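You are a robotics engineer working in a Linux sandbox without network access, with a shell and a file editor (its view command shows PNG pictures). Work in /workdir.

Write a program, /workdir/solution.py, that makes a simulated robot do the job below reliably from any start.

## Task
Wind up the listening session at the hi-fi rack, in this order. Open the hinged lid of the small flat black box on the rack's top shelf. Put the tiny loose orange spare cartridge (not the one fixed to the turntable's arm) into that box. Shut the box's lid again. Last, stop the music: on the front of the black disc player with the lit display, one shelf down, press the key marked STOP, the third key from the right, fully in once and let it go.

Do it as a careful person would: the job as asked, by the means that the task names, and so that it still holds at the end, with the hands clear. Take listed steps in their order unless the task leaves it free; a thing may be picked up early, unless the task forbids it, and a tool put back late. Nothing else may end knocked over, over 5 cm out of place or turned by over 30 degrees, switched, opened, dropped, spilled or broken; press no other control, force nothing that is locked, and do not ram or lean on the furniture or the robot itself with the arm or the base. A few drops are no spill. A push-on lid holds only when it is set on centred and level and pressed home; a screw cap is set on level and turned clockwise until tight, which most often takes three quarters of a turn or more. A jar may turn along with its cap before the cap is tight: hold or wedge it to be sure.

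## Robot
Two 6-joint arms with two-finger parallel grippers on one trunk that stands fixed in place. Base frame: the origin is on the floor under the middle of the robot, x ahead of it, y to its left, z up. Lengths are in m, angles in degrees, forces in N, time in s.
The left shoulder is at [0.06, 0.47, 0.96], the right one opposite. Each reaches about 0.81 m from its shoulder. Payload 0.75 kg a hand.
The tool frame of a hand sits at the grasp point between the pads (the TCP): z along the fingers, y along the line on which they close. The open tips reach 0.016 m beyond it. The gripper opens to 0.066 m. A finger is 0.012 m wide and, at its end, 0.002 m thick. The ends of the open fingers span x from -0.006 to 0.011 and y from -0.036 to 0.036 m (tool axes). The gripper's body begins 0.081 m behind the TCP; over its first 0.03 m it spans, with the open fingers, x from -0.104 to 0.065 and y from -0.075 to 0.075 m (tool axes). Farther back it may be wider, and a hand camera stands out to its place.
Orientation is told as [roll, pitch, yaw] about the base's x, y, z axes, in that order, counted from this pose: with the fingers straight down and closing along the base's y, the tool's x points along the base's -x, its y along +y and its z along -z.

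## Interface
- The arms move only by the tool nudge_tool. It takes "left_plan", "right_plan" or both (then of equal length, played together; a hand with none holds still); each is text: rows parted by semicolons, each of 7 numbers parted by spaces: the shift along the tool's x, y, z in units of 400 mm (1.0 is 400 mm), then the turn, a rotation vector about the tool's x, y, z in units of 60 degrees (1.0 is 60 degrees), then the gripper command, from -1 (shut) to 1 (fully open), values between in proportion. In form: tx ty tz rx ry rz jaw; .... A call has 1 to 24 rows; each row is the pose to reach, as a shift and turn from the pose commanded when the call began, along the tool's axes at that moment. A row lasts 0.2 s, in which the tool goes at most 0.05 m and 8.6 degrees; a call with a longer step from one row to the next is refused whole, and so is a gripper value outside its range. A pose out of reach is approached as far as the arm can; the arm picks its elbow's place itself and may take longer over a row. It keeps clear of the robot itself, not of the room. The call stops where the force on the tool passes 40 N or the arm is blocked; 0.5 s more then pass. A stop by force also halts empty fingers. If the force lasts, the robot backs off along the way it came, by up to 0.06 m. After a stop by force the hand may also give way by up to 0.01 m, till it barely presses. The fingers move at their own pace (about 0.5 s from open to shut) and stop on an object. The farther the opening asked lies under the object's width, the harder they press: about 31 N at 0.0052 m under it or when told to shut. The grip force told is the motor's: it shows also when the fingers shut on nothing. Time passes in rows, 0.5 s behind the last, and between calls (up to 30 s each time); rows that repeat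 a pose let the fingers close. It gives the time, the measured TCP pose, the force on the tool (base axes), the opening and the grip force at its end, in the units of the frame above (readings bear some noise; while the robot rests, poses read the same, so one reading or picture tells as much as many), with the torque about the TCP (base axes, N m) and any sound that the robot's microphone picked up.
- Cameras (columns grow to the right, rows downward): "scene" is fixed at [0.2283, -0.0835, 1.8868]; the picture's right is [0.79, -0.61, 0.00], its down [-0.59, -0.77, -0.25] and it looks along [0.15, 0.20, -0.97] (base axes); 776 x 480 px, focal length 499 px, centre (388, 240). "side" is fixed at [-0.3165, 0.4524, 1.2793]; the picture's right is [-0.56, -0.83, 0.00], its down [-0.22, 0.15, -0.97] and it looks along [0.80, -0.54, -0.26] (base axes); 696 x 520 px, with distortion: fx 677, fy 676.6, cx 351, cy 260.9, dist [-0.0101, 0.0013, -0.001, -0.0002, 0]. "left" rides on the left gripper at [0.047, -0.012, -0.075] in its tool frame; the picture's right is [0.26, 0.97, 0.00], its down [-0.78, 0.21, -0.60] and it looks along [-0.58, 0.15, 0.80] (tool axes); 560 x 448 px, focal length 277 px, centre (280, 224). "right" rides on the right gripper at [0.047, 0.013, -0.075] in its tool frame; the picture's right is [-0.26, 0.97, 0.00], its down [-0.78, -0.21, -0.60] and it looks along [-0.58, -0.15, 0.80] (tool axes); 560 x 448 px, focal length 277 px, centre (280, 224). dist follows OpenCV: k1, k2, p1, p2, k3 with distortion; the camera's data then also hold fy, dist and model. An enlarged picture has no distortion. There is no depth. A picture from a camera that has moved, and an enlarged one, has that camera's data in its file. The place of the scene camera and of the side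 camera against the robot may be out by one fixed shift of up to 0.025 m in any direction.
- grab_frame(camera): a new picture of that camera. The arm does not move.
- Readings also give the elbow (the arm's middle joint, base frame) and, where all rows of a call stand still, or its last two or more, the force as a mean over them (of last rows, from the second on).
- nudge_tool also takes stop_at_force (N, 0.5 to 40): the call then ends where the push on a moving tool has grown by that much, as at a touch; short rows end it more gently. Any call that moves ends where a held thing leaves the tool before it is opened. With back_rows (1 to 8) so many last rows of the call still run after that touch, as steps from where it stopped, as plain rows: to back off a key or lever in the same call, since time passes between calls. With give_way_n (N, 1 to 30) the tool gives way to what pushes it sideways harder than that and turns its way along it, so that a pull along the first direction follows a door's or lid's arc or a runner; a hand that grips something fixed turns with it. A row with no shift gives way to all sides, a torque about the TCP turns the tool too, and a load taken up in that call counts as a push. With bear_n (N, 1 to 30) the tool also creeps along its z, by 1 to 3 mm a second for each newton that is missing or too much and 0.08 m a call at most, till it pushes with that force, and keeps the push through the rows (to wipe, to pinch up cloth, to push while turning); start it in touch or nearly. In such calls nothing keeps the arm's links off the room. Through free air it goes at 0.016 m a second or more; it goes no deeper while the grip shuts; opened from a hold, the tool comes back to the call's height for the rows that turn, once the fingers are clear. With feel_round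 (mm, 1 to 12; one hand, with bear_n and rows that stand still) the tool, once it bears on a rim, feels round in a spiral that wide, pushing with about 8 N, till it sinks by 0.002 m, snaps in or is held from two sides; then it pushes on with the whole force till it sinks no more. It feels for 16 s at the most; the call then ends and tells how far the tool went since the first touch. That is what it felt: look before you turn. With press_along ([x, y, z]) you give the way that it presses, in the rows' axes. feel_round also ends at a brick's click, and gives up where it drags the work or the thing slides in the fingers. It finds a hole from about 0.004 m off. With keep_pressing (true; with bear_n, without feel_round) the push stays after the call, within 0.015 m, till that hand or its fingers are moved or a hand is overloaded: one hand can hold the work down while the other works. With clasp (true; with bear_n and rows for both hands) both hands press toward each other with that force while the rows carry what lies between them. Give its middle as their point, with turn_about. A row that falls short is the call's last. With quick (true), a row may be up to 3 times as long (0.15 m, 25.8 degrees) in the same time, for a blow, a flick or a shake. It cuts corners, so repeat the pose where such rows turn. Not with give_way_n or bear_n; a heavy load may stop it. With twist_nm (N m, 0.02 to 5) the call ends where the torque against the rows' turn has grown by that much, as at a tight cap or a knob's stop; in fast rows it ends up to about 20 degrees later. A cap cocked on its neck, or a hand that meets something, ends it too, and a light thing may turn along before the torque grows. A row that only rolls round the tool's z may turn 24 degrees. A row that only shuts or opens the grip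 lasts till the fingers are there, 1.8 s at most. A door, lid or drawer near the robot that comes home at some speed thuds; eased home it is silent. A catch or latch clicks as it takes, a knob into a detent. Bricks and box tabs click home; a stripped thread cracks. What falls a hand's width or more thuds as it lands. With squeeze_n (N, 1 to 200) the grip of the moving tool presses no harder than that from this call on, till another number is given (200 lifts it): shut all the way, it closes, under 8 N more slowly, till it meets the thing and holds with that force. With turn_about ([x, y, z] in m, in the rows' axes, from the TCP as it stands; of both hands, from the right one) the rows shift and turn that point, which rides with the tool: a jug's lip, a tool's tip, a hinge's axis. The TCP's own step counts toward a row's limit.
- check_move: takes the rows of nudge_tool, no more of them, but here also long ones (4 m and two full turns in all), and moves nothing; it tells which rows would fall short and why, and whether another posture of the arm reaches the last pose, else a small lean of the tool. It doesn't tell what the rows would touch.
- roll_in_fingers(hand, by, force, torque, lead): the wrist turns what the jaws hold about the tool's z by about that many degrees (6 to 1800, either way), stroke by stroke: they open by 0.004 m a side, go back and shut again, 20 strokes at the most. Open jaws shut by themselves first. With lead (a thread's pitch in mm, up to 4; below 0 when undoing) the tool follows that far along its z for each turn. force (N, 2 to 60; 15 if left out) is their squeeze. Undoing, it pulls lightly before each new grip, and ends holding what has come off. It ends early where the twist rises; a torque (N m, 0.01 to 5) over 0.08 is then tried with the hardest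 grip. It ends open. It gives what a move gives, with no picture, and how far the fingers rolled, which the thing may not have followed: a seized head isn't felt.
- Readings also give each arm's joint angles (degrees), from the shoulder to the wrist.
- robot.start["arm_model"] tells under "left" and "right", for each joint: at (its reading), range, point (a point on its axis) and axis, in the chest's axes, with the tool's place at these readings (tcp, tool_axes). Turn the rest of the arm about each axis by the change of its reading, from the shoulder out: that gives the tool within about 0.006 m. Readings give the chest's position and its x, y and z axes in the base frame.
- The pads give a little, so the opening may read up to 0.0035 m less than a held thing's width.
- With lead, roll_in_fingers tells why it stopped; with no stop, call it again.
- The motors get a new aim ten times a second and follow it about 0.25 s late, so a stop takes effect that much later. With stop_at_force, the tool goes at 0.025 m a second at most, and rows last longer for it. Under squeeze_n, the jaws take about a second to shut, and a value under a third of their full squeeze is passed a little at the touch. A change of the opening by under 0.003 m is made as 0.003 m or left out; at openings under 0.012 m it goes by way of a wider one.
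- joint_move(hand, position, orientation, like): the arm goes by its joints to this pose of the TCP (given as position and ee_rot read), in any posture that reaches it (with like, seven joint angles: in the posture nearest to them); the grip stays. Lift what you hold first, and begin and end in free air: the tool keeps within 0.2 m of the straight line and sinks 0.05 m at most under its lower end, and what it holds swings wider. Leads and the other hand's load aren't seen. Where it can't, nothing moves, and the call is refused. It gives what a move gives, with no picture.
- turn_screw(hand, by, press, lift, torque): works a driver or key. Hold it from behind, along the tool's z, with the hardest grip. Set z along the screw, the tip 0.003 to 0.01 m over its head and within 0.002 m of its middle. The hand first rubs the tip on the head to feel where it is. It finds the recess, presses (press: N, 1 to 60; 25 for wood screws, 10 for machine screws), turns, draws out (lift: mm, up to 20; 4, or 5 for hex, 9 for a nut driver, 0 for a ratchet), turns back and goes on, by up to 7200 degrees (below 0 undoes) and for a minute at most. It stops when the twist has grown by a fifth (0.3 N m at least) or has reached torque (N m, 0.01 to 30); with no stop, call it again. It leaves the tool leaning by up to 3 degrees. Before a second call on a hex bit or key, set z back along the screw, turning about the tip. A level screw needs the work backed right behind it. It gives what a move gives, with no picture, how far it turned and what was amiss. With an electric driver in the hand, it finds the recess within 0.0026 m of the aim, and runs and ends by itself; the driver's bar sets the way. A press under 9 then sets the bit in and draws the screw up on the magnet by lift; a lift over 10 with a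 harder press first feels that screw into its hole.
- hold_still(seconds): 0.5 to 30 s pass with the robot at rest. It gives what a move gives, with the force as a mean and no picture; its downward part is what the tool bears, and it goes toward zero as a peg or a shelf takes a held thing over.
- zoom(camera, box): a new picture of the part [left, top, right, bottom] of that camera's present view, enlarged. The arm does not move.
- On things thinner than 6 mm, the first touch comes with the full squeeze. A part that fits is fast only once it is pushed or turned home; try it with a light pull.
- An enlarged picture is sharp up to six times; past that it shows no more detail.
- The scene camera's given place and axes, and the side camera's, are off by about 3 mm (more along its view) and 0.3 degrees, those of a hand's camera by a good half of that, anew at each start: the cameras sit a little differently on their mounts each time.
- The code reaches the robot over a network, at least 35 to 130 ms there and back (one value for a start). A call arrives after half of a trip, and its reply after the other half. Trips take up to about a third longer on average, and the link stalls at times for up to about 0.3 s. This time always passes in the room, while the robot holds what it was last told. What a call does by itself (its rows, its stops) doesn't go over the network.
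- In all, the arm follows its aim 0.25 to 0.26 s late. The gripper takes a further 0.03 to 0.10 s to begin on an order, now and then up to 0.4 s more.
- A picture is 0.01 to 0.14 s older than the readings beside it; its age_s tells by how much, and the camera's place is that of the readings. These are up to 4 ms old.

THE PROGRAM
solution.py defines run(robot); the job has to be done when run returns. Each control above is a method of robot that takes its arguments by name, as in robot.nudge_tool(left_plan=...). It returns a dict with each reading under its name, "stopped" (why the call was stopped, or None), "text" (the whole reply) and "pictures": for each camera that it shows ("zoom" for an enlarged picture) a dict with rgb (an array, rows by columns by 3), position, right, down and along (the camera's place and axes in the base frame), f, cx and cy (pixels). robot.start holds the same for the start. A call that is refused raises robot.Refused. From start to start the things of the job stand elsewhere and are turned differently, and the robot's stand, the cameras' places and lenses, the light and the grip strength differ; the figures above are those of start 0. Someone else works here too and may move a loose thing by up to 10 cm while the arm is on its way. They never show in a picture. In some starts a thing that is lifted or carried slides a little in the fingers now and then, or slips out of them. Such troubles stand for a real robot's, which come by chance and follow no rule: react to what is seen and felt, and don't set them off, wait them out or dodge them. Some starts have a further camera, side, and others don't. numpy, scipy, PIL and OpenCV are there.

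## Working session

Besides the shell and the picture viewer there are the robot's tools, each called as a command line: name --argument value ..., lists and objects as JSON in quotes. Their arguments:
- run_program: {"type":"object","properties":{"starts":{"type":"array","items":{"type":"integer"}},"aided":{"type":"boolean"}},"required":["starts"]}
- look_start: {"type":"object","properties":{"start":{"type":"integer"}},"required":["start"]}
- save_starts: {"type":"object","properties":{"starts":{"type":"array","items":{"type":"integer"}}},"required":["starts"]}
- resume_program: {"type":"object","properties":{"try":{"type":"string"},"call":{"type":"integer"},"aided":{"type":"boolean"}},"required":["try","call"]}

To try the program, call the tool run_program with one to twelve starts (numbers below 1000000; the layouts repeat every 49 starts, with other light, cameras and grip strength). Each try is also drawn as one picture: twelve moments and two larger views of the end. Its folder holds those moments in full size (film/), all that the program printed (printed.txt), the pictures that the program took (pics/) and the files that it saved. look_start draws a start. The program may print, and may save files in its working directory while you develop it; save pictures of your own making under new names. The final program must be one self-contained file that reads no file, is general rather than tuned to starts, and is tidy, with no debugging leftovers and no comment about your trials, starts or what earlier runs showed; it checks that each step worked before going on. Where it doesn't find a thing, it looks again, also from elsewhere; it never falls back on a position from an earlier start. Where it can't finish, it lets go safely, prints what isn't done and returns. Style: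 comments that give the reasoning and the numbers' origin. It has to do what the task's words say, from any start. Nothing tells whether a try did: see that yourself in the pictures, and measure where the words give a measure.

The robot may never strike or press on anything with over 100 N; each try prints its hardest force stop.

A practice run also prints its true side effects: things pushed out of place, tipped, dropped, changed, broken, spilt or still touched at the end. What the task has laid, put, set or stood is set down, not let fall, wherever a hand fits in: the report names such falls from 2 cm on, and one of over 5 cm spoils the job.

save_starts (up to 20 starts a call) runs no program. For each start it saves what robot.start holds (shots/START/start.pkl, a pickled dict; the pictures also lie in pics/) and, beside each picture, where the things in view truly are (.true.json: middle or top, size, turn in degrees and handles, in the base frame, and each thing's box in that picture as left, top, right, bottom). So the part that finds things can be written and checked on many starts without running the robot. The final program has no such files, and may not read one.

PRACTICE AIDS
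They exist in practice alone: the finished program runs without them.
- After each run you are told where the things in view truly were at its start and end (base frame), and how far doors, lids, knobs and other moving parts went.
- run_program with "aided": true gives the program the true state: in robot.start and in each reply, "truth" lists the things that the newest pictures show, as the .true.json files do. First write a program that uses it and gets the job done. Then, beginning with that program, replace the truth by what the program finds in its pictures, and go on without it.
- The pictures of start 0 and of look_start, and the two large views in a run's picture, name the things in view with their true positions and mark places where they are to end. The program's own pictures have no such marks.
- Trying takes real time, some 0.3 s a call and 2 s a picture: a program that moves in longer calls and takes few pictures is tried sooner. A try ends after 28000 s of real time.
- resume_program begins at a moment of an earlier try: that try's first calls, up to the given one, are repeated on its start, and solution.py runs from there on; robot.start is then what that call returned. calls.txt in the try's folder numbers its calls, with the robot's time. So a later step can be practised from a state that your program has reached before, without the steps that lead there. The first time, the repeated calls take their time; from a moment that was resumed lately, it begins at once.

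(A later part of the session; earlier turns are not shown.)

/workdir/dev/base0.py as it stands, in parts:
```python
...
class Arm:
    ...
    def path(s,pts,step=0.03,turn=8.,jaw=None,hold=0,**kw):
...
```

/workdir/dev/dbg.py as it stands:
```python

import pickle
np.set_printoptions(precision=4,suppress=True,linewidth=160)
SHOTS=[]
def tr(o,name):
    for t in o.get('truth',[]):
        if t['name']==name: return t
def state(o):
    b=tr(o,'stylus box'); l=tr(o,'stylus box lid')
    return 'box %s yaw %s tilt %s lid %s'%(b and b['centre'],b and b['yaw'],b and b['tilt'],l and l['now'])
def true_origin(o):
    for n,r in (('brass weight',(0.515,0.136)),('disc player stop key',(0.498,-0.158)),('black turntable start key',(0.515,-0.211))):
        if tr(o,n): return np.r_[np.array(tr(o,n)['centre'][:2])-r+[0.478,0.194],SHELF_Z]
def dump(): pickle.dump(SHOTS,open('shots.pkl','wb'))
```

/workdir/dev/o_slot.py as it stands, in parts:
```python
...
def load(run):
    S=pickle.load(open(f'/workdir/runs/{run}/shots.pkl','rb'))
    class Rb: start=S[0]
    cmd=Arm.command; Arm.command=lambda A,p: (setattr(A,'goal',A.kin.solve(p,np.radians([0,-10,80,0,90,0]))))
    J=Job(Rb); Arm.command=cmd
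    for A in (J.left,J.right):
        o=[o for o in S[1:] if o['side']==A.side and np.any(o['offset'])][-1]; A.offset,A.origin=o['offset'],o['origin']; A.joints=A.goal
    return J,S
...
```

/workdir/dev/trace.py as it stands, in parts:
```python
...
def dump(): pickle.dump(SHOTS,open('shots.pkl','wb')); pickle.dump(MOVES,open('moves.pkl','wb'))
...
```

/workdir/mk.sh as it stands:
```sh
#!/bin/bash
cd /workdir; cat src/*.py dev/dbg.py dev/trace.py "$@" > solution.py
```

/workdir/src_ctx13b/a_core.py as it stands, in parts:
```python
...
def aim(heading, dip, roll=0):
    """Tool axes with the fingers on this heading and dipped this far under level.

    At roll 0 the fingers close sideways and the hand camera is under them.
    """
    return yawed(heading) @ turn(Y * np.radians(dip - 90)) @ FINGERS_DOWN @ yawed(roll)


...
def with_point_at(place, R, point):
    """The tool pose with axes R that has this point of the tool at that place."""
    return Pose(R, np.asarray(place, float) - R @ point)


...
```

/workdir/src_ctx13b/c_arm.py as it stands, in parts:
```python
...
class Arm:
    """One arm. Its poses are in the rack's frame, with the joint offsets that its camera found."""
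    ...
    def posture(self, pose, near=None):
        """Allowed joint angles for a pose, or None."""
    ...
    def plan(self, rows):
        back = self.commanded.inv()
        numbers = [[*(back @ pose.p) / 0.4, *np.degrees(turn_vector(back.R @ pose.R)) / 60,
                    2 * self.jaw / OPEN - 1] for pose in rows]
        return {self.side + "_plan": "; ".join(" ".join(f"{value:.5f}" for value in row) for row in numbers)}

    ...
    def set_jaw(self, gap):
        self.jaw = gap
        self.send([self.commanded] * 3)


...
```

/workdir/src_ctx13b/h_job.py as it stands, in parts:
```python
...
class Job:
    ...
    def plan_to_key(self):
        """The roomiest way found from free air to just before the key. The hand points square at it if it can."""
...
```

run_program --starts '[30,31,32,33,34,35,36,37,38,39]'

```text
start 30: the program ran to its end; ended at 347 s after 181 calls; force stops 0; side effects: none; picture: runs/086_start30/film.png
truly, at the start (base frame, m): stylus box lid middle [0.458, 0.305, 0.916], turned to -0.0 degrees (shut 0.0, open 105.0); spare cartridge middle [0.454, -0.019, 0.893], turned 11.0 degrees; stylus box middle [0.459, 0.305, 0.899], turned -97.0 degrees; disc player stop key middle [0.498, -0.108, 0.701], slid to -0.0 (shut 0.0, open 0.002); brass weight middle [0.515, 0.186, 0.986], turned -90.0 degrees; fir cone middle [0.551, -0.728, 0.967], turned -96.0 degrees; black turntable start key middle [0.515, -0.161, 0.98], slid to -0.0 (shut 0.0, open 0.002); black turntable speed key middle [0.515, -0.121, 0.98], slid to -0.0 (shut 0.0, open 0.002)
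truly, at the end (base frame, m): stylus box lid middle [0.454, 0.307, 0.916], turned to -0.0 degrees (shut 0.0, open 105.0); spare cartridge middle [0.445, 0.319, 0.899], turned 58.0 degrees; stylus box middle [0.455, 0.307, 0.899], turned -101.0 degrees; disc player stop key middle [0.498, -0.108, 0.701], slid to -0.0 (shut 0.0, open 0.002); fir cone middle [0.551, -0.728, 0.967], turned -96.0 degrees
truly, parts that move: stylus box lid turns from 0 (shut) to 105 (open) degrees: -0 at the start, -0 to 90.1 on the way, -0 at the end; disc player stop key slides from 0 (shut) to 2 (open) mm: -0 at the start, -0 to 2 on the way, -0 at the end; black turntable start key slides from 0 (shut) to 2 (open) mm: -0 at the start, -0 to -0 on the way, -0 at the end; black turntable speed key slides from 0 (shut) to 2 (open) mm: -0 at the start, -0 to -0 on the way, -0 at the end; turntable lid turns from 0 (shut) to 75 (open) degrees: -0 at the start, -0 to -0 on the way, -0 at the end; black turntable platter turns from 0 (shut) to 360 (open) degrees: -0 at the start, -0 to -0 on the way, 0 at the end; disc tray slides from 0 (shut) to 150 (open) mm: 0 at the start, 0 to 0 on the way, 0 at the end; disc player open key slides from 0 (shut) to 2 (open) mm: -0 at the start, -0 to -0 on the way, -0 at the end
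Done.

start 31: the program ran to its end; ended at 356 s after 190 calls; force stops 0; side effects: none; picture: runs/086_start31/film.png
truly, at the start (base frame, m): stylus box lid middle [0.479, 0.245, 0.916], turned to -0.0 degrees (shut 0.0, open 105.0); spare cartridge middle [0.45, -0.116, 0.893], turned 35.0 degrees; stylus box middle [0.48, 0.245, 0.899], turned -90.0 degrees; disc player stop key middle [0.498, -0.158, 0.701], slid to -0.0 (shut 0.0, open 0.002); brass weight middle [0.515, 0.136, 0.986], turned -90.0 degrees; black turntable start key middle [0.515, -0.211, 0.98], slid to -0.0 (shut 0.0, open 0.002); black turntable speed key middle [0.515, -0.171, 0.98], slid to -0.0 (shut 0.0, open 0.002); fir cone middle [0.551, -0.778, 0.967], turned -96.0 degrees
truly, at the end (base frame, m): stylus box lid middle [0.482, 0.239, 0.916], turned to -0.0 degrees (shut 0.0, open 105.0); spare cartridge middle [0.468, 0.241, 0.899], turned 152.0 degrees; stylus box middle [0.483, 0.239, 0.899], turned -87.0 degrees; disc player stop key middle [0.498, -0.158, 0.701], slid to -0.0 (shut 0.0, open 0.002); black turntable start key middle [0.515, -0.211, 0.98], slid to -0.0 (shut 0.0, open 0.002)
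truly, parts that move: stylus box lid turns from 0 (shut) to 105 (open) degrees: -0 at the start, -0 to 90 on the way, -0 at the end; disc player stop key slides from 0 (shut) to 2 (open) mm: -0 at the start, -0 to 2 on the way, -0 at the end; black turntable start key slides from 0 (shut) to 2 (open) mm: -0 at the start, -0 to -0 on the way, -0 at the end; black turntable speed key slides from 0 (shut) to 2 (open) mm: -0 at the start, -0 to -0 on the way, -0 at the end; black turntable platter turns from 0 (shut) to 360 (open) degrees: -0 at the start, -0 to -0 on the way, 0 at the end; turntable lid turns from 0 (shut) to 75 (open) degrees: -0 at the start, -0 to -0 on the way, -0 at the end; disc tray slides from 0 (shut) to 150 (open) mm: 0 at the start, 0 to 0 on the way, 0 at the end; disc player open key slides from 0 (shut) to 2 (open) mm: -0 at the start, -0 to -0 on the way, -0 at the end
Done.

start 32: the program ran to its end; ended at 394 s after 195 calls; force stops 0; side effects: none; picture: runs/086_start32/film.png
truly, at the start (base frame, m): stylus box lid middle [0.447, 0.253, 0.916], turned to -0.0 degrees (shut 0.0, open 105.0); spare cartridge middle [0.353, -0.108, 0.893], turned -163.0 degrees; stylus box middle [0.446, 0.253, 0.899], turned 91.0 degrees; disc player stop key middle [0.398, -0.158, 0.701], slid to -0.0 (shut 0.0, open 0.002); brass weight middle [0.415, 0.136, 0.986], turned -90.0 degrees; black turntable start key middle [0.415, -0.211, 0.98], slid to -0.0 (shut 0.0, open 0.002); black turntable speed key middle [0.415, -0.171, 0.98], slid to -0.0 (shut 0.0, open 0.002); record middle [0.59, 0.004, 0.995], turned -90.0 degrees; turntable lid middle [0.571, -0.046, 1.028], turned to -0.0 degrees (shut 0.0, open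 75.0); fir cone middle [0.451, -0.778, 0.967], turned -96.0 degrees; black turntable platter middle [0.59, 0.004, 0.981], turned to -0.0 degrees (shut 0.0, open 360.0); black turntable middle [0.577, -0.046, 0.952], turned -90.0 degrees; black turntable cue lever middle [0.632, -0.226, 0.985], turned to -0.0 degrees (shut 0.0, open 50.0)
truly, at the end (base frame, m): stylus box lid middle [0.452, 0.25, 0.916], turned to -0.0 degrees (shut 0.0, open 105.0); spare cartridge middle [0.467, 0.246, 0.899], turned 83.0 degrees; stylus box middle [0.451, 0.25, 0.899], turned 91.0 degrees; disc player stop key middle [0.398, -0.158, 0.701], slid to -0.0 (shut 0.0, open 0.002); black turntable start key middle [0.415, -0.211, 0.98], slid to -0.0 (shut 0.0, open 0.002); black turntable speed key middle [0.415, -0.171, 0.98], slid to -0.0 (shut 0.0, open 0.002); fir cone middle [0.451, -0.778, 0.967], turned -96.0 degrees; brass weight middle [0.415, 0.136, 0.986], turned -90.0 degrees
truly, parts that move: stylus box lid turns from 0 (shut) to 105 (open) degrees: -0 at the start, -0 to 90 on the way, -0 at the end; disc player stop key slides from 0 (shut) to 2 (open) mm: -0 at the start, -0 to 2 on the way, -0 at the end; black turntable start key slides from 0 (shut) to 2 (open) mm: -0 at the start, -0 to -0 on the way, -0 at the end; black turntable speed key slides from 0 (shut) to 2 (open) mm: -0 at the start, -0 to -0 on the way, -0 at the end; turntable lid turns from 0 (shut) to 75 (open) degrees: -0 at the start, -0 to -0 on the way, -0 at the end; black turntable platter turns from 0 (shut) to 360 (open) degrees: -0 at the start, -0 to -0 on the way, 0 at the end; black turntable cue lever turns from 0 (shut) to 50 (open) degrees: -0 at the start, -0 to -0 on the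 way, -0 at the end; disc player open key slides from 0 (shut) to 2 (open) mm: -0 at the start, -0 to -0 on the way, -0 at the end
Done.

start 33: the program ran to its end; ended at 500 s after 335 calls; force stops 0; side effects: none; picture: runs/086_start33/film.png
truly, at the start (base frame, m): stylus box lid middle [0.361, 0.214, 0.916], turned to -0.0 degrees (shut 0.0, open 105.0); spare cartridge middle [0.302, -0.155, 0.893], turned -165.0 degrees; stylus box middle [0.36, 0.214, 0.899], turned 89.0 degrees; brass weight middle [0.365, 0.086, 0.986], turned -90.0 degrees; black turntable start key middle [0.365, -0.261, 0.98], slid to -0.0 (shut 0.0, open 0.002); black turntable speed key middle [0.365, -0.221, 0.98], slid to -0.0 (shut 0.0, open 0.002); black turntable cue lever middle [0.582, -0.276, 0.985], turned to -0.0 degrees (shut 0.0, open 50.0); fir cone middle [0.401, -0.828, 0.967], turned -96.0 degrees; black turntable arm tube middle [0.636, -0.246, 1.022], turned to -0.1 degrees (shut 0.0, open 14.0); record middle [0.54, -0.046, 0.995], turned -90.0 degrees; black turntable tonearm middle [0.643, -0.246, 1.016], turned to -0.0 degrees (shut 0.0, open 51.0); black turntable platter middle [0.54, -0.046, 0.981], turned to -0.0 degrees (shut 0.0, open 360.0)
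truly, at the end (base frame, m): stylus box lid middle [0.359, 0.214, 0.916], turned to -0.0 degrees (shut 0.0, open 105.0); spare cartridge middle [0.371, 0.205, 0.899], turned 156.0 degrees; stylus box middle [0.358, 0.213, 0.899], turned 95.0 degrees; disc player open key middle [0.348, -0.08, 0.701], slid to -0.0 (shut 0.0, open 0.002); disc player play key middle [0.348, -0.13, 0.701], slid to -0.0 (shut 0.0, open 0.002); disc player pause key middle [0.348, -0.17, 0.701], slid to -0.0 (shut 0.0, open 0.002); fir cone middle [0.39, -0.015, 0.791], turned -86.0 degrees; fir cone middle [0.4, -0.19, 0.789], turned -88.0 degrees; fir cone middle [0.445, -0.088, 0.79], turned -93.0 degrees; disc tray middle [0.441, 0.025, 0.726], slid to 0.0 (shut 0.0, open 0.15); disc player middle [0.525, -0.1, 0.698], turned -90.0 degrees; black turntable speed key middle [0.365, -0.221, 0.98], slid to -0.0 (shut 0.0, open 0.002); black turntable start key middle [0.365, -0.261, 0.98], slid to -0.0 (shut 0.0, open 0.002); black turntable middle [0.527, -0.096, 0.952], turned -90.0 degrees; brass weight middle [0.365, 0.086, 0.986], turned -90.0 degrees; audio converter middle [0.475, -0.102, 0.439], turned -90.0 degrees
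truly, parts that move: stylus box lid turns from 0 (shut) to 105 (open) degrees: -0 at the start, -0 to 90 on the way, -0 at the end; black turntable start key slides from 0 (shut) to 2 (open) mm: -0 at the start, -0 to -0 on the way, -0 at the end; black turntable speed key slides from 0 (shut) to 2 (open) mm: -0 at the start, -0 to -0 on the way, -0 at the end; black turntable cue lever turns from 0 (shut) to 50 (open) degrees: -0 at the start, -0 to -0 on the way, -0 at the end; black turntable arm tube turns from 0 (shut) to 14 (open) degrees: -0.1 at the start, -0.1 to -0.1 on the way, -0.1 at the end; black turntable tonearm turns from 0 (shut) to 51 (open) degrees: -0 at the start, -0 to -0 on the way, -0 at the end; black turntable platter turns from 0 (shut) to 360 (open) degrees: -0 at the start, -0 to -0 on the way, 0 at the end; turntable lid turns from 0 (shut) to 75 (open) degrees: -0 at the start, -0 to -0 on the way, -0 at the end
Done.

start 34: the program ran to its end; ended at 362 s after 197 calls; force stops 0; side effects: none; picture: runs/086_start34/film.png
truly, at the start (base frame, m): stylus box lid middle [0.529, 0.295, 0.916], turned to -0.0 degrees (shut 0.0, open 105.0); spare cartridge middle [0.502, 0.01, 0.893], turned -3.0 degrees; stylus box middle [0.53, 0.295, 0.899], turned -90.0 degrees; disc player stop key middle [0.548, -0.108, 0.701], slid to -0.0 (shut 0.0, open 0.002); brass weight middle [0.565, 0.186, 0.986], turned -90.0 degrees; fir cone middle [0.601, -0.728, 0.967], turned -96.0 degrees; black turntable start key middle [0.565, -0.161, 0.98], slid to -0.0 (shut 0.0, open 0.002)
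truly, at the end (base frame, m): stylus box lid middle [0.525, 0.301, 0.916], turned to -0.0 degrees (shut 0.0, open 105.0); spare cartridge middle [0.512, 0.309, 0.899], turned 69.0 degrees; stylus box middle [0.526, 0.301, 0.899], turned -92.0 degrees; disc player stop key middle [0.548, -0.108, 0.701], slid to -0.0 (shut 0.0, open 0.002)
truly, parts that move: stylus box lid turns from 0 (shut) to 105 (open) degrees: -0 at the start, -0 to 90 on the way, -0 at the end; disc player stop key slides from 0 (shut) to 2 (open) mm: -0 at the start, -0 to 2 on the way, -0 at the end; black turntable start key slides from 0 (shut) to 2 (open) mm: -0 at the start, -0 to -0 on the way, -0 at the end; turntable lid turns from 0 (shut) to 75 (open) degrees: -0 at the start, -0 to -0 on the way, -0 at the end; black turntable platter turns from 0 (shut) to 360 (open) degrees: -0 at the start, -0 to -0 on the way, 0 at the end; black turntable speed key slides from 0 (shut) to 2 (open) mm: -0 at the start, -0 to -0 on the way, -0 at the end; disc tray slides from 0 (shut) to 150 (open) mm: 0 at the start, 0 to 0 on the way, 0 at the end; disc player open key slides from 0 (shut) to 2 (open) mm: -0 at the start, -0 to -0 on the way, -0 at the end
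Done.

start 35: the program ran to its end; ended at 352 s after 185 calls; force stops 0; side effects: none; picture: runs/086_start35/film.png
truly, at the start (base frame, m): stylus box lid middle [0.568, 0.301, 0.916], turned to -0.0 degrees (shut 0.0, open 105.0); spare cartridge middle [0.507, -0.03, 0.893], turned -90.0 degrees; stylus box middle [0.569, 0.301, 0.899], turned -95.0 degrees; disc player stop key middle [0.548, -0.108, 0.701], slid to -0.0 (shut 0.0, open 0.002); brass weight middle [0.565, 0.186, 0.986], turned -90.0 degrees; fir cone middle [0.601, -0.728, 0.967], turned -96.0 degrees; black turntable start key middle [0.565, -0.161, 0.98], slid to -0.0 (shut 0.0, open 0.002)
truly, at the end (base frame, m): stylus box lid middle [0.563, 0.307, 0.916], turned to -0.0 degrees (shut 0.0, open 105.0); spare cartridge middle [0.558, 0.32, 0.899], turned -30.0 degrees; stylus box middle [0.564, 0.307, 0.899], turned -100.0 degrees; disc player stop key middle [0.548, -0.108, 0.701], slid to -0.0 (shut 0.0, open 0.002)
truly, parts that move: stylus box lid turns from 0 (shut) to 105 (open) degrees: -0 at the start, -0 to 90 on the way, -0 at the end; disc player stop key slides from 0 (shut) to 2 (open) mm: -0 at the start, -0 to 2 on the way, -0 at the end; black turntable start key slides from 0 (shut) to 2 (open) mm: -0 at the start, -0 to -0 on the way, -0 at the end; turntable lid turns from 0 (shut) to 75 (open) degrees: -0 at the start, -0 to -0 on the way, -0 at the end; black turntable platter turns from 0 (shut) to 360 (open) degrees: -0 at the start, -0 to -0 on the way, 0 at the end; black turntable speed key slides from 0 (shut) to 2 (open) mm: -0 at the start, -0 to -0 on the way, -0 at the end; disc player open key slides from 0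 (shut) to 2 (open) mm: -0 at the start, -0 to -0 on the way, -0 at the end; disc tray slides from 0 (shut) to 150 (open) mm: 0 at the start, 0 to 0 on the way, 0 at the end
Done.

start 36: the program ran to its end; ended at 374 s after 188 calls; force stops 1, the hardest at 48 N; side effects: none; picture: runs/086_start36/film.png
truly, at the start (base frame, m): stylus box lid middle [0.377, 0.155, 0.916], turned to -0.0 degrees (shut 0.0, open 105.0); spare cartridge middle [0.357, -0.18, 0.893], turned -90.0 degrees; stylus box middle [0.376, 0.155, 0.899], turned 102.0 degrees; disc player stop key middle [0.398, -0.258, 0.701], slid to -0.0 (shut 0.0, open 0.002); brass weight middle [0.415, 0.036, 0.986], turned -90.0 degrees; black turntable speed key middle [0.415, -0.271, 0.98], slid to -0.0 (shut 0.0, open 0.002); black turntable start key middle [0.415, -0.311, 0.98], slid to -0.0 (shut 0.0, open 0.002); turntable lid middle [0.571, -0.146, 1.028], turned to -0.0 degrees (shut 0.0, open 75.0); record middle [0.59, -0.096, 0.995], turned -90.0 degrees; black turntable platter middle [0.59, -0.096, 0.981], turned to -0.0 degrees (shut 0.0, open 360.0); black turntable middle [0.577, -0.146, 0.952], turned -90.0 degrees; fir cone middle [0.44, -0.065, 0.791], turned -86.0 degrees; fir cone middle [0.495, -0.138, 0.79], turned -93.0 degrees; fir cone middle [0.45, -0.24, 0.789], turned -88.0 degrees
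truly, at the end (base frame, m): stylus box lid middle [0.375, 0.167, 0.916], turned to -0.0 degrees (shut 0.0, open 105.0); spare cartridge middle [0.384, 0.161, 0.899], turned 171.0 degrees; stylus box middle [0.374, 0.167, 0.899], turned 111.0 degrees; disc player stop key middle [0.398, -0.258, 0.701], slid to -0.0 (shut 0.0, open 0.002); black turntable start key middle [0.415, -0.311, 0.98], slid to -0.0 (shut 0.0, open 0.002); black turntable speed key middle [0.415, -0.271, 0.98], slid to -0.0 (shut 0.0, open 0.002)
truly, parts that move: stylus box lid turns from 0 (shut) to 105 (open) degrees: -0 at the start, -0 to 90 on the way, -0 at the end; disc player stop key slides from 0 (shut) to 2 (open) mm: -0 at the start, -0 to 2 on the way, -0 at the end; black turntable speed key slides from 0 (shut) to 2 (open) mm: -0 at the start, -0 to -0 on the way, -0 at the end; black turntable start key slides from 0 (shut) to 2 (open) mm: -0 at the start, -0 to -0 on the way, -0 at the end; turntable lid turns from 0 (shut) to 75 (open) degrees: -0 at the start, -0 to -0 on the way, -0 at the end; black turntable platter turns from 0 (shut) to 360 (open) degrees: -0 at the start, -0 to -0 on the way, 0 at the end; disc tray slides from 0 (shut) to 150 (open) mm: 0 at the start, 0 to 0 on the way, 0 at the end; disc player open key slides from 0 (shut) to 2 (open) mm: -0 at the start, -0 to -0 on the way, -0 at the end
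Done.

start 37: the program ran to its end; ended at 376 s after 193 calls; force stops 0; side effects: none; picture: runs/086_start37/film.png
truly, at the start (base frame, m): stylus box lid middle [0.479, 0.295, 0.916], turned to -0.0 degrees (shut 0.0, open 105.0); spare cartridge middle [0.453, -0.037, 0.893], turned -165.0 degrees; stylus box middle [0.48, 0.295, 0.899], turned -90.0 degrees; disc player stop key middle [0.498, -0.108, 0.701], slid to -0.0 (shut 0.0, open 0.002); brass weight middle [0.515, 0.186, 0.986], turned -90.0 degrees; fir cone middle [0.551, -0.728, 0.967], turned -96.0 degrees; black turntable start key middle [0.515, -0.161, 0.98], slid to -0.0 (shut 0.0, open 0.002); black turntable speed key middle [0.515, -0.121, 0.98], slid to -0.0 (shut 0.0, open 0.002)
truly, at the end (base frame, m): stylus box lid middle [0.479, 0.296, 0.916], turned to -0.0 degrees (shut 0.0, open 105.0); spare cartridge middle [0.469, 0.306, 0.899], turned -111.0 degrees; stylus box middle [0.48, 0.296, 0.899], turned -90.0 degrees; disc player stop key middle [0.498, -0.108, 0.701], slid to -0.0 (shut 0.0, open 0.002); fir cone middle [0.551, -0.728, 0.967], turned -96.0 degrees
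truly, parts that move: stylus box lid turns from 0 (shut) to 105 (open) degrees: -0 at the start, -0 to 90 on the way, -0 at the end; disc player stop key slides from 0 (shut) to 2 (open) mm: -0 at the start, -0 to 2 on the way, -0 at the end; black turntable start key slides from 0 (shut) to 2 (open) mm: -0 at the start, -0 to -0 on the way, -0 at the end; black turntable speed key slides from 0 (shut) to 2 (open) mm: -0 at the start, -0 to -0 on the way, -0 at the end; turntable lid turns from 0 (shut) to 75 (open) degrees: -0 at the start, -0 to -0 on the way, -0 at the end; black turntable platter turns from 0 (shut) to 360 (open) degrees: -0 at the start, -0 to -0 on the way, 0 at the end; disc tray slides from 0 (shut) to 150 (open) mm: 0 at the start, 0 to 0 on the way, 0 at the end; disc player open key slides from 0 (shut) to 2 (open) mm: -0 at the start, -0 to -0 on the way, -0 at the end
Done.

start 38: the program ran to its end; ended at 356 s after 187 calls; force stops 0; side effects: none; picture: runs/086_start38/film.png
truly, at the start (base frame, m): stylus box lid middle [0.557, 0.259, 0.916], turned to -0.0 degrees (shut 0.0, open 105.0); spare cartridge middle [0.507, -0.08, 0.893], turned -90.0 degrees; stylus box middle [0.558, 0.259, 0.899], turned -101.0 degrees; disc player stop key middle [0.548, -0.158, 0.701], slid to -0.0 (shut 0.0, open 0.002); black turntable start key middle [0.565, -0.211, 0.98], slid to -0.0 (shut 0.0, open 0.002); black turntable speed key middle [0.565, -0.171, 0.98], slid to -0.0 (shut 0.0, open 0.002)
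truly, at the end (base frame, m): stylus box lid middle [0.558, 0.259, 0.916], turned to -0.0 degrees (shut 0.0, open 105.0); spare cartridge middle [0.571, 0.245, 0.899], turned -33.0 degrees; stylus box middle [0.559, 0.259, 0.899], turned -105.0 degrees; disc player stop key middle [0.548, -0.158, 0.701], slid to -0.0 (shut 0.0, open 0.002)
truly, parts that move: stylus box lid turns from 0 (shut) to 105 (open) degrees: -0 at the start, -0 to 90 on the way, -0 at the end; disc player stop key slides from 0 (shut) to 2 (open) mm: -0 at the start, -0 to 2 on the way, -0 at the end; black turntable start key slides from 0 (shut) to 2 (open) mm: -0 at the start, -0 to -0 on the way, -0 at the end; black turntable speed key slides from 0 (shut) to 2 (open) mm: -0 at the start, -0 to -0 on the way, -0 at the end; turntable lid turns from 0 (shut) to 75 (open) degrees: -0 at the start, -0 to -0 on the way, -0 at the end; black turntable platter turns from 0 (shut) to 360 (open) degrees: -0 at the start, -0 to -0 on the way, 0 at the end; disc tray slides from 0 (shut) to 150 (open) mm: 0 at the start, 0 to 0 on the way, 0 at the end; disc player open key slides from 0 (shut) to 2 (open) mm: -0 at the start, -0 to -0 on the way, -0 at the end
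Done.

start 39: the program ran to its end; ended at 468 s after 324 calls; force stops 3, the hardest at 54 N; side effects: none; picture: runs/086_start39/film.png
truly, at the start (base frame, m): stylus box lid middle [0.329, 0.215, 0.916], turned to -0.0 degrees (shut 0.0, open 105.0); spare cartridge middle [0.307, -0.13, 0.893], turned -90.0 degrees; stylus box middle [0.33, 0.215, 0.899], turned -81.0 degrees; disc player stop key middle [0.348, -0.208, 0.701], slid to -0.0 (shut 0.0, open 0.002); brass weight middle [0.365, 0.086, 0.986], turned -90.0 degrees; black turntable start key middle [0.365, -0.261, 0.98], slid to -0.0 (shut 0.0, open 0.002); black turntable speed key middle [0.365, -0.221, 0.98], slid to -0.0 (shut 0.0, open 0.002); black turntable cue lever middle [0.582, -0.276, 0.985], turned to -0.0 degrees (shut 0.0, open 50.0); record middle [0.54, -0.046, 0.995], turned -90.0 degrees; black turntable platter middle [0.54, -0.046, 0.981], turned to -0.0 degrees (shut 0.0, open 360.0); turntable lid middle [0.521, -0.096, 1.028], turned to -0.0 degrees (shut 0.0, open 75.0); fir cone middle [0.401, -0.828, 0.967], turned -96.0 degrees; black turntable arm tube middle [0.636, -0.246, 1.022], turned to -0.1 degrees (shut 0.0, open 14.0); black turntable tonearm middle [0.643, -0.246, 1.016], turned to -0.0 degrees (shut 0.0, open 51.0)
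truly, at the end (base frame, m): stylus box lid middle [0.329, 0.217, 0.916], turned to -0.0 degrees (shut 0.0, open 105.0); spare cartridge middle [0.317, 0.225, 0.899], turned -14.0 degrees; stylus box middle [0.33, 0.217, 0.899], turned -83.0 degrees; disc player stop key middle [0.348, -0.208, 0.701], slid to -0.0 (shut 0.0, open 0.002); disc player open key middle [0.348, -0.08, 0.701], slid to -0.0 (shut 0.0, open 0.002); disc player play key middle [0.348, -0.13, 0.701], slid to -0.0 (shut 0.0, open 0.002); disc player pause key middle [0.348, -0.17, 0.701], slid to -0.0 (shut 0.0, open 0.002); fir cone middle [0.39, -0.015, 0.791], turned -86.0 degrees; fir cone middle [0.4, -0.19, 0.789], turned -88.0 degrees; fir cone middle [0.445, -0.088, 0.79], turned -93.0 degrees; disc tray middle [0.441, 0.025, 0.726], slid to 0.0 (shut 0.0, open 0.15); black turntable speed key middle [0.365, -0.221, 0.98], slid to -0.0 (shut 0.0, open 0.002); disc player middle [0.525, -0.1, 0.698], turned -90.0 degrees; black turntable start key middle [0.365, -0.261, 0.98], slid to -0.0 (shut 0.0, open 0.002); brass weight middle [0.365, 0.086, 0.986], turned -90.0 degrees; black turntable middle [0.527, -0.096, 0.952], turned -90.0 degrees
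truly, parts that move: stylus box lid turns from 0 (shut) to 105 (open) degrees: -0 at the start, -0 to 90.1 on the way, -0 at the end; disc player stop key slides from 0 (shut) to 2 (open) mm: -0 at the start, -0 to -0 on the way, -0 at the end; black turntable start key slides from 0 (shut) to 2 (open) mm: -0 at the start, -0 to -0 on the way, -0 at the end; black turntable speed key slides from 0 (shut) to 2 (open) mm: -0 at the start, -0 to -0 on the way, -0 at the end; black turntable cue lever turns from 0 (shut) to 50 (open) degrees: -0 at the start, -0 to -0 on the way, -0 at the end; black turntable platter turns from 0 (shut) to 360 (open) degrees: -0 at the start, -0 to -0 on the way, 0 at the end; turntable lid turns from 0 (shut) to 75 (open) degrees: -0 at the start, -0 to -0 on the way, -0 at the end; black turntable arm tube turns from 0 (shut) to 14 (open) degrees: -0.1 at the start, -0.1 to -0.1 on the way, -0.1 at the end
Stopped, as the hand doesn't get under the shelf. Not done: press STOP.
```

View /workdir/runs/086_start39/film.png

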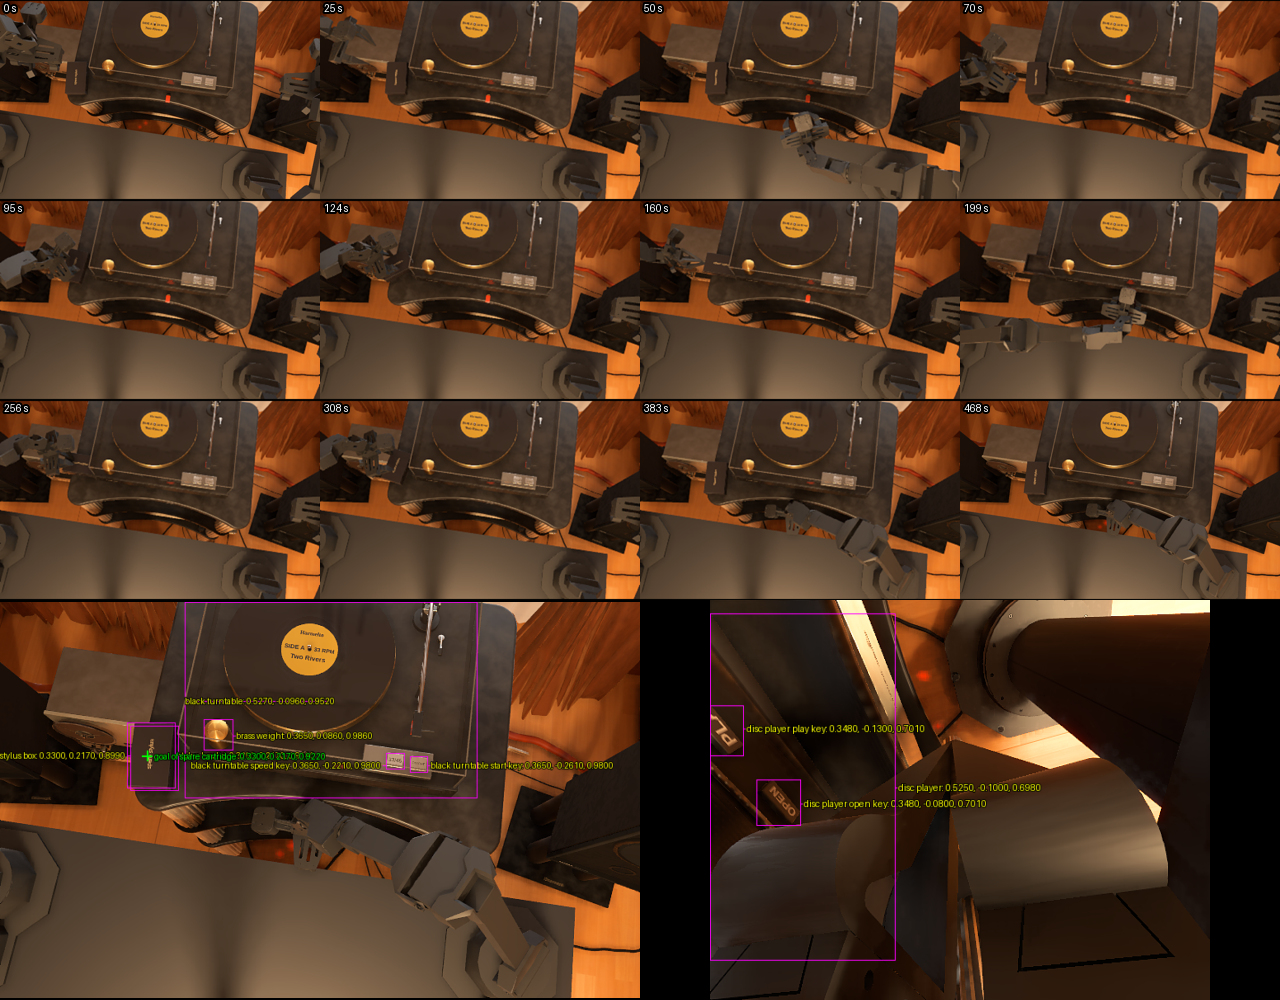

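```bash
cd /workdir; ls runs/086_start39 runs/086_start39/film; for s in 39 33; do echo == $s; awk '{print $1,$2,$4}' runs/086_start$s/calls.txt | tail -n +130 | awk '{k=substr($3,1,1); if($3=="joint_move")k="["$1":J@"$2"]"; if($3=="grab_frame")k="["$1":G]"; printf "%s",k} END{print ""}'; done; echo 36; grep joint_move runs/086_start36/calls.txt; grep grab_frame runs/086_start36/calls.txt | tr '\n' ';' | sed 's/ s grab_frame//g'
```

```text
runs/086_start39:
calls.txt
film
film.png
pics
printed.txt
solution.py

runs/086_start39/film:
00_0s.png
01_25s.png
02_50s.png
03_70s.png
04_95s.png
05_124s.png
06_160s.png
07_199s.png
08_256s.png
09_308s.png
10_383s.png
11_468s.png
== 39
[130:G]nnnnnnnn[139:G]nnnnnn[146:G]nnnnnn[153:G]nnncncncncncncncncncncncncncncncncncncncncncncncncncncncccncn[215:J@383.2]ncncncncncnccccn[232:J@396.6]ncncncncncn[244:J@408.1]ncncncncncn[256:J@419.1]nnnncncncncnccccccn[276:J@442.1]n[278:J@443.8]ccccccn[286:J@446.1]n[288:J@447.8]cccccccncccccn[303:J@452.3]ncncncncnccccccn[320:J@464.7]n[322:J@466.4]nn
== 33
nnnnnnnnnnnnn[143:G]n[145:G]nnnnnnn[153:G]nnnnnn[160:G]nnnnnn[167:G]nnncncncncncncncncncncncncncncncncncncncncncncncncncncnccccccccccncncncncnccccccccccn[253:J@429.7]n[255:J@431.4]cccccccccn[266:J@433.7]ncncncncnccccccccccnnnncncncncnccccccnccccnccncncncncncncnnn[327:G]nnnnnnnn
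36
1 1.9 s joint_move
2 4.0 s joint_move
68 134.8 s joint_move
3 4.1;5 8.5;7 10.5;9 15.2;11 19.1;13 22.1;15 27.6;18 34.1;21 42.7;23 45.1;25 49.4;27 52.5;29 56.0;31 59.8;35 71.5;38 78.5;46 94.7;53 110.2;60 119.6;87 174.3;90 182.9;100 207.2;116 251.6;118 256.5;126 273.6;134 289.4;175 337.2;
```

```bash
cd /workdir; cat > dev/p80.py <<'E'
import re
def run(robot):
    A=Arm(robot,'right'); A.jaw=0; A.set_jaw(0); rails=np.array([0,0,-0.095]); out={}
    def pose(x,z,dip,th,y=-0.146): return with_point_at([x,y,z],aim(0,dip,90+th),rails)
    first=True
    for th in (0,-15,-25,-35,-45,15,25,35,45):
        for dip in (70,80,90,100,110):
            zs=(0.87,0.86,0.85,0.84,0.83,0.82,0.80)
            rows=[pose(0.32,1.0,dip,th)]
            for z in zs: rows+=[pose(0.32,z,dip,th),pose(0.20,z,dip,th),pose(0.32,z,dip,th)]
            t=robot.check_move(**A.plan(rows))['text']
            out[th,dip]=t
            if first: print(t[:1500]); first=False
    pickle.dump(out,open('bound.pkl','wb'))
E
./mk.sh dev/p80.py; grep -n "roll" dev/o_slot.py | head -5; python3 - <<'E'
import sys; sys.path.insert(0,'/workdir/dev')
from o_slot import *
for run in ('084_start266','084_start250'):
    J,S=load(run); way=J.plan_to_key(); A=J.right
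    print(run,np.degrees(A.offset).round(1),A.origin)
    for P in way[::3]:
        z=P.R[:,2]; print((1000*(P@[0,0,-0.095]+A.origin)).round(),'dip %.0f'%np.degrees(np.arctan2(-z[2],z[0])),'roll',round(P.R[1,0]),end=' | ')
    print()
print(aim(0,90,90)[1,0])
E
```

```text
Traceback (most recent call last):
  File "<stdin>", line 4, in <module>
  File "/workdir/dev/o_slot.py", line 10, in load
    o=[o for o in S[1:] if o['side']==A.side and np.any(o['offset'])][-1]; A.offset,A.origin=o['offset'],o['origin']; A.joints=A.goal
      ~~~~~~~~~~~~~~~~~~~~~~~~~~~~~~~~~~~~~~~~~~~~~~~~~~~~~~~~~~~~~~~^^^^
IndexError: list index out of range
```

run_program --starts '[39]' --aided true

```text
start 39: the program ran to its end; ended at 6 s after 47 calls; force stops 0; side effects: none; picture: runs/087_start39/film.png
truly, at the start (base frame, m): stylus box lid middle [0.329, 0.215, 0.916], turned to -0.0 degrees (shut 0.0, open 105.0); spare cartridge middle [0.307, -0.13, 0.893], turned -90.0 degrees; stylus box middle [0.33, 0.215, 0.899], turned -81.0 degrees; disc player stop key middle [0.348, -0.208, 0.701], slid to -0.0 (shut 0.0, open 0.002); brass weight middle [0.365, 0.086, 0.986], turned -90.0 degrees; black turntable start key middle [0.365, -0.261, 0.98], slid to -0.0 (shut 0.0, open 0.002); black turntable speed key middle [0.365, -0.221, 0.98], slid to -0.0 (shut 0.0, open 0.002); black turntable cue lever middle [0.582, -0.276, 0.985], turned to -0.0 degrees (shut 0.0, open 50.0); record middle [0.54, -0.046, 0.995], turned -90.0 degrees; black turntable platter middle [0.54, -0.046, 0.981], turned to -0.0 degrees (shut 0.0, open 360.0); turntable lid middle [0.521, -0.096, 1.028], turned to -0.0 degrees (shut 0.0, open 75.0); fir cone middle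 [0.401, -0.828, 0.967], turned -96.0 degrees; black turntable arm tube middle [0.636, -0.246, 1.022], turned to -0.1 degrees (shut 0.0, open 14.0); black turntable tonearm middle [0.643, -0.246, 1.016], turned to -0.0 degrees (shut 0.0, open 51.0)
truly, at the end (base frame, m): stylus box lid middle [0.329, 0.215, 0.916], turned to -0.0 degrees (shut 0.0, open 105.0); spare cartridge middle [0.307, -0.13, 0.893], turned -90.0 degrees; stylus box middle [0.33, 0.215, 0.899], turned -81.0 degrees; disc player stop key middle [0.348, -0.208, 0.701], slid to -0.0 (shut 0.0, open 0.002); brass weight middle [0.365, 0.086, 0.986], turned -90.0 degrees; black turntable start key middle [0.365, -0.261, 0.98], slid to -0.0 (shut 0.0, open 0.002); black turntable speed key middle [0.365, -0.221, 0.98], slid to -0.0 (shut 0.0, open 0.002); record middle [0.54, -0.046, 0.995], turned -90.0 degrees; black turntable platter middle [0.54, -0.046, 0.981], turned to -0.0 degrees (shut 0.0, open 360.0); turntable lid middle [0.521, -0.096, 1.028], turned to -0.0 degrees (shut 0.0, open 75.0); fir cone middle [0.401, -0.828, 0.967], turned -96.0 degrees; black turntable cue lever middle [0.582, -0.276, 0.985], turned to -0.0 degrees (shut 0.0, open 50.0)
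truly, parts that move: stylus box lid turns from 0 (shut) to 105 (open) degrees: -0 at the start, -0 to -0 on the way, -0 at the end; disc player stop key slides from 0 (shut) to 2 (open) mm: -0 at the start, -0 to -0 on the way, -0 at the end; black turntable start key slides from 0 (shut) to 2 (open) mm: -0 at the start, -0 to -0 on the way, -0 at the end; black turntable speed key slides from 0 (shut) to 2 (open) mm: -0 at the start, -0 to -0 on the way, -0 at the end; black turntable cue lever turns from 0 (shut) to 50 (open) degrees: -0 at the start, -0 to -0 on the way, -0 at the end; black turntable platter turns from 0 (shut) to 360 (open) degrees: -0 at the start, -0 to -0 on the way, -0 at the end; turntable lid turns from 0 (shut) to 75 (open) degrees: -0 at the start, -0 to -0 on the way, -0 at the end; black turntable arm tube turns from 0 (shut) to 14 (open) degrees: -0.1 at the start, -0.1 to -0.1 on the way, -0.1 at the end
right hand would fall short: row 3, 4, 6, 7, 9, 10, 12, 13, 15, 16, 18, 19, 20, 21, 22 (row 3: joint 6 at its end (1 is at the shoulder); short by 0.079 m and 1.0 degrees; another posture of the arm reaches the last pose)
```

```bash
cd /workdir; cat dev/o_slot.py | head -14; python3 - <<'E'
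import sys; sys.path.insert(0,'/workdir/dev')
from o_slot import *
for run in ('083_start266','083_start250'):
    J,S=load(run); way=J.plan_to_key(); A=J.right
    print(run,np.degrees(A.offset).round(1),A.origin)
    for P in way[::4]:
        z=P.R[:,2]; print((1000*(P@[0,0,-0.095]+A.origin)).round()[[0,2]],'%.0f'%np.degrees(np.arctan2(-z[2],z[0])),end=' | ')
    print('roll',round(P.R[1,0]), np.degrees(A.posture(way[60])).round())
print(aim(0,90,90)[1,0], np.degrees([A.kin.low,A.kin.high]))
import pickle
for k,t in list(pickle.load(open('runs/087_start39/bound.pkl','rb')).items())[::6]: print(k,t[-170:])
E
```

```text
import sys,pickle,glob
exec(''.join(open(f).read() for f in sorted(glob.glob('/workdir/src/*.py'))))
np.set_printoptions(precision=4,suppress=True,linewidth=160)
def load(run):
    S=pickle.load(open(f'/workdir/runs/{run}/shots.pkl','rb'))
    class Rb: start=S[0]
    cmd=Arm.command; Arm.command=lambda A,p: (setattr(A,'goal',A.kin.solve(p,np.radians([0,-10,80,0,90,0]))))
    J=Job(Rb); Arm.command=cmd
    for A in (J.left,J.right):
        o=[o for o in S[1:] if o['side']==A.side and np.any(o['offset'])][-1]; A.offset,A.origin=o['offset'],o['origin']; A.joints=A.goal
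    return J,S
if __name__=='__main__':
    J,S=load(sys.argv[1]); A=J.right; way=J.plan_to_key(); q=A.posture(way[0])
    allp=['shelf','pillars',"turntable's feet",'plinth','cover','player','fir cones on it','left speaker','right speaker',"robot's table"]
083_start266 [-0.2 -0.  -0.   0.7  0.8  1.2] [0.3245 0.146  0.8855]
[ 205. 1084.] 72 | [ 205. 1069.] 72 | [ 205. 1053.] 72 | [ 205. 1037.] 72 | [ 205. 1021.] 72 | [ 205. 1005.] 72 | [205. 989.] 72 | [205. 973.] 72 | [205. 957.] 72 | [205. 941.] 72 | [205. 925.] 72 | [205. 909.] 72 | [205. 893.] 72 | [206. 881.] 77 | [208. 871.] 83 | [211. 862.] 90 | [213. 853.] 97 | [223. 852.] 104 | [234. 848.] 103 | [245. 848.] 97 | [252. 843.] 90 | [254. 833.] 84 | [256. 824.] 78 | [258. 814.] 71 | [261. 804.] 66 | [261. 792.] 61 | roll -1 [ 68.  31. 107.  -1.  42. -21.]
083_start250 [ 0.6 -0.  -0.  -2.3  1.6 -1.3] [0.324 0.244 0.886]
[ 205. 1084.] 72 | [ 205. 1069.] 72 | [ 205. 1053.] 72 | [ 205. 1037.] 72 | [ 205. 1021.] 72 | [ 205. 1005.] 72 | [205. 989.] 72 | [205. 973.] 72 | [205. 957.] 72 | [205. 941.] 72 | [205. 925.] 72 | [205. 909.] 72 | [205. 893.] 72 | [205. 881.] 77 | [207. 871.] 83 | [210. 862.] 89 | [212. 853.] 97 | [222. 852.] 104 | [233. 849.] 102 | [244. 847.] 97 | [252. 843.] 90 | [254. 834.] 83 | [256. 823.] 79 | [258. 815.] 71 | [261. 805.] 66 | [261. 792.] 61 | roll -1 [ 73.  44.  80.  -1.  56. -17.]
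1.0 [[-175. -104.    2. -175. -105. -175.]
 [ 175.   70.  178.  175.  126.  175.]]
(0, 70)  12, 13, 15, 16, 18, 19, 20, 21, 22 (row 3: joint 6 at its end (1 is at the shoulder); short by 0.079 m and 1.0 degrees; another posture of the arm reaches the last pose)
(-15, 80)  7, 9, 10, 12, 13, 15, 16, 18, 19, 21, 22 (row 6: the arm would meet the robot's body; short by 0.051 m and 0.0 degrees; another posture of the arm reaches the last pose)
(-25, 90)  6, 9, 10, 12, 13, 15, 16, 18, 19, 21, 22 (row 3: the arm would meet the robot's body; short by 0.011 m and 0.0 degrees; another posture of the arm reaches the last pose)
(-35, 100) w 3, 6, 9, 12, 13, 15, 16, 18, 19, 21, 22 (row 3: the arm would meet the robot's body; short by 0.022 m and 0.0 degrees; another posture of the arm reaches the last pose)
(-45, 110) : row 3, 6, 9, 12, 15, 16, 18, 19, 21, 22 (row 3: the arm would meet the robot's body; short by 0.029 m and 0.0 degrees; another posture of the arm reaches the last pose)
(25, 70)  14, 15, 16, 17, 18, 19, 20, 21, 22 (row 1: joint 6 at its end (1 is at the shoulder); short by 0.014 m and 4.0 degrees; another posture of the arm reaches the last pose)
(35, 80) , 14, 15, 16, 17, 18, 19, 20, 21, 22 (row 1: joint 6 at its end (1 is at the shoulder); short by 0.02 m and 6.0 degrees; another posture of the arm reaches the last pose)
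(45, 90)  14, 15, 16, 17, 18, 19, 20, 21, 22 (row 1: joint 6 at its end (1 is at the shoulder); short by 0.031 m and 9.0 degrees; another posture of the arm reaches the last pose)
```

```bash
cd /workdir; cat > dev/p80.py <<'E'
import re
def run(robot):
    A=Arm(robot,'right'); A.jaw=0; A.set_jaw(0); rails=np.array([0,0,-0.095]); out={}
    def pose(x,z,dip,th,y=-0.146): return with_point_at([x,y,z],aim(0,dip,-90+th),rails)
    for th in (0,-15,-25,-35,-45,15,25,35,45):
        for dip in (75,85,95,105):
            for z in (0.86,0.85,0.84,0.83,0.815):
                t=robot.check_move(**A.plan([pose(0.32,1.0,dip,th),pose(0.32,z,dip,th),pose(0.20,z,dip,th)]))['text']
                out[th,dip,z]=t
    pickle.dump(out,open('bound.pkl','wb'))
E
./mk.sh dev/p80.py
```

```text
(no output)
```

run_program --starts '[39]' --aided true

```text
start 39: the program ran to its end; ended at 15 s after 182 calls; force stops 0; side effects: none; picture: runs/088_start39/film.png
truly, at the start (base frame, m): stylus box lid middle [0.329, 0.215, 0.916], turned to -0.0 degrees (shut 0.0, open 105.0); spare cartridge middle [0.307, -0.13, 0.893], turned -90.0 degrees; stylus box middle [0.33, 0.215, 0.899], turned -81.0 degrees; disc player stop key middle [0.348, -0.208, 0.701], slid to -0.0 (shut 0.0, open 0.002); brass weight middle [0.365, 0.086, 0.986], turned -90.0 degrees; black turntable start key middle [0.365, -0.261, 0.98], slid to -0.0 (shut 0.0, open 0.002); black turntable speed key middle [0.365, -0.221, 0.98], slid to -0.0 (shut 0.0, open 0.002); black turntable cue lever middle [0.582, -0.276, 0.985], turned to -0.0 degrees (shut 0.0, open 50.0); record middle [0.54, -0.046, 0.995], turned -90.0 degrees; black turntable platter middle [0.54, -0.046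, 0.981], turned to -0.0 degrees (shut 0.0, open 360.0); turntable lid middle [0.521, -0.096, 1.028], turned to -0.0 degrees (shut 0.0, open 75.0); fir cone middle [0.401, -0.828, 0.967], turned -96.0 degrees; black turntable arm tube middle [0.636, -0.246, 1.022], turned to -0.1 degrees (shut 0.0, open 14.0); black turntable tonearm middle [0.643, -0.246, 1.016], turned to -0.0 degrees (shut 0.0, open 51.0)
truly, at the end (base frame, m): stylus box lid middle [0.329, 0.215, 0.916], turned to -0.0 degrees (shut 0.0, open 105.0); spare cartridge middle [0.307, -0.13, 0.893], turned -90.0 degrees; stylus box middle [0.33, 0.215, 0.899], turned -81.0 degrees; disc player stop key middle [0.348, -0.208, 0.701], slid to -0.0 (shut 0.0, open 0.002); brass weight middle [0.365, 0.086, 0.986], turned -90.0 degrees; black turntable start key middle [0.365, -0.261, 0.98], slid to -0.0 (shut 0.0, open 0.002); black turntable speed key middle [0.365, -0.221, 0.98], slid to -0.0 (shut 0.0, open 0.002); record middle [0.54, -0.046, 0.995], turned -90.0 degrees; black turntable platter middle [0.54, -0.046, 0.981], turned to -0.0 degrees (shut 0.0, open 360.0); turntable lid middle [0.521, -0.096, 1.028], turned to -0.0 degrees (shut 0.0, open 75.0); fir cone middle [0.401, -0.828, 0.967], turned -96.0 degrees; black turntable cue lever middle [0.582, -0.276, 0.985], turned to -0.0 degrees (shut 0.0, open 50.0)
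truly, parts that move: stylus box lid turns from 0 (shut) to 105 (open) degrees: -0 at the start, -0 to -0 on the way, -0 at the end; disc player stop key slides from 0 (shut) to 2 (open) mm: -0 at the start, -0 to -0 on the way, -0 at the end; black turntable start key slides from 0 (shut) to 2 (open) mm: -0 at the start, -0 to -0 on the way, -0 at the end; black turntable speed key slides from 0 (shut) to 2 (open) mm: -0 at the start, -0 to -0 on the way, -0 at the end; black turntable cue lever turns from 0 (shut) to 50 (open) degrees: -0 at the start, -0 to -0 on the way, -0 at the end; black turntable platter turns from 0 (shut) to 360 (open) degrees: -0 at the start, -0 to -0 on the way, -0 at the end; turntable lid turns from 0 (shut) to 75 (open) degrees: -0 at the start, -0 to -0 on the way, -0 at the end; black turntable arm tube turns from 0 (shut) to 14 (open) degrees: -0.1 at the start, -0.1 to -0.1 on the way, -0.1 at the end
```

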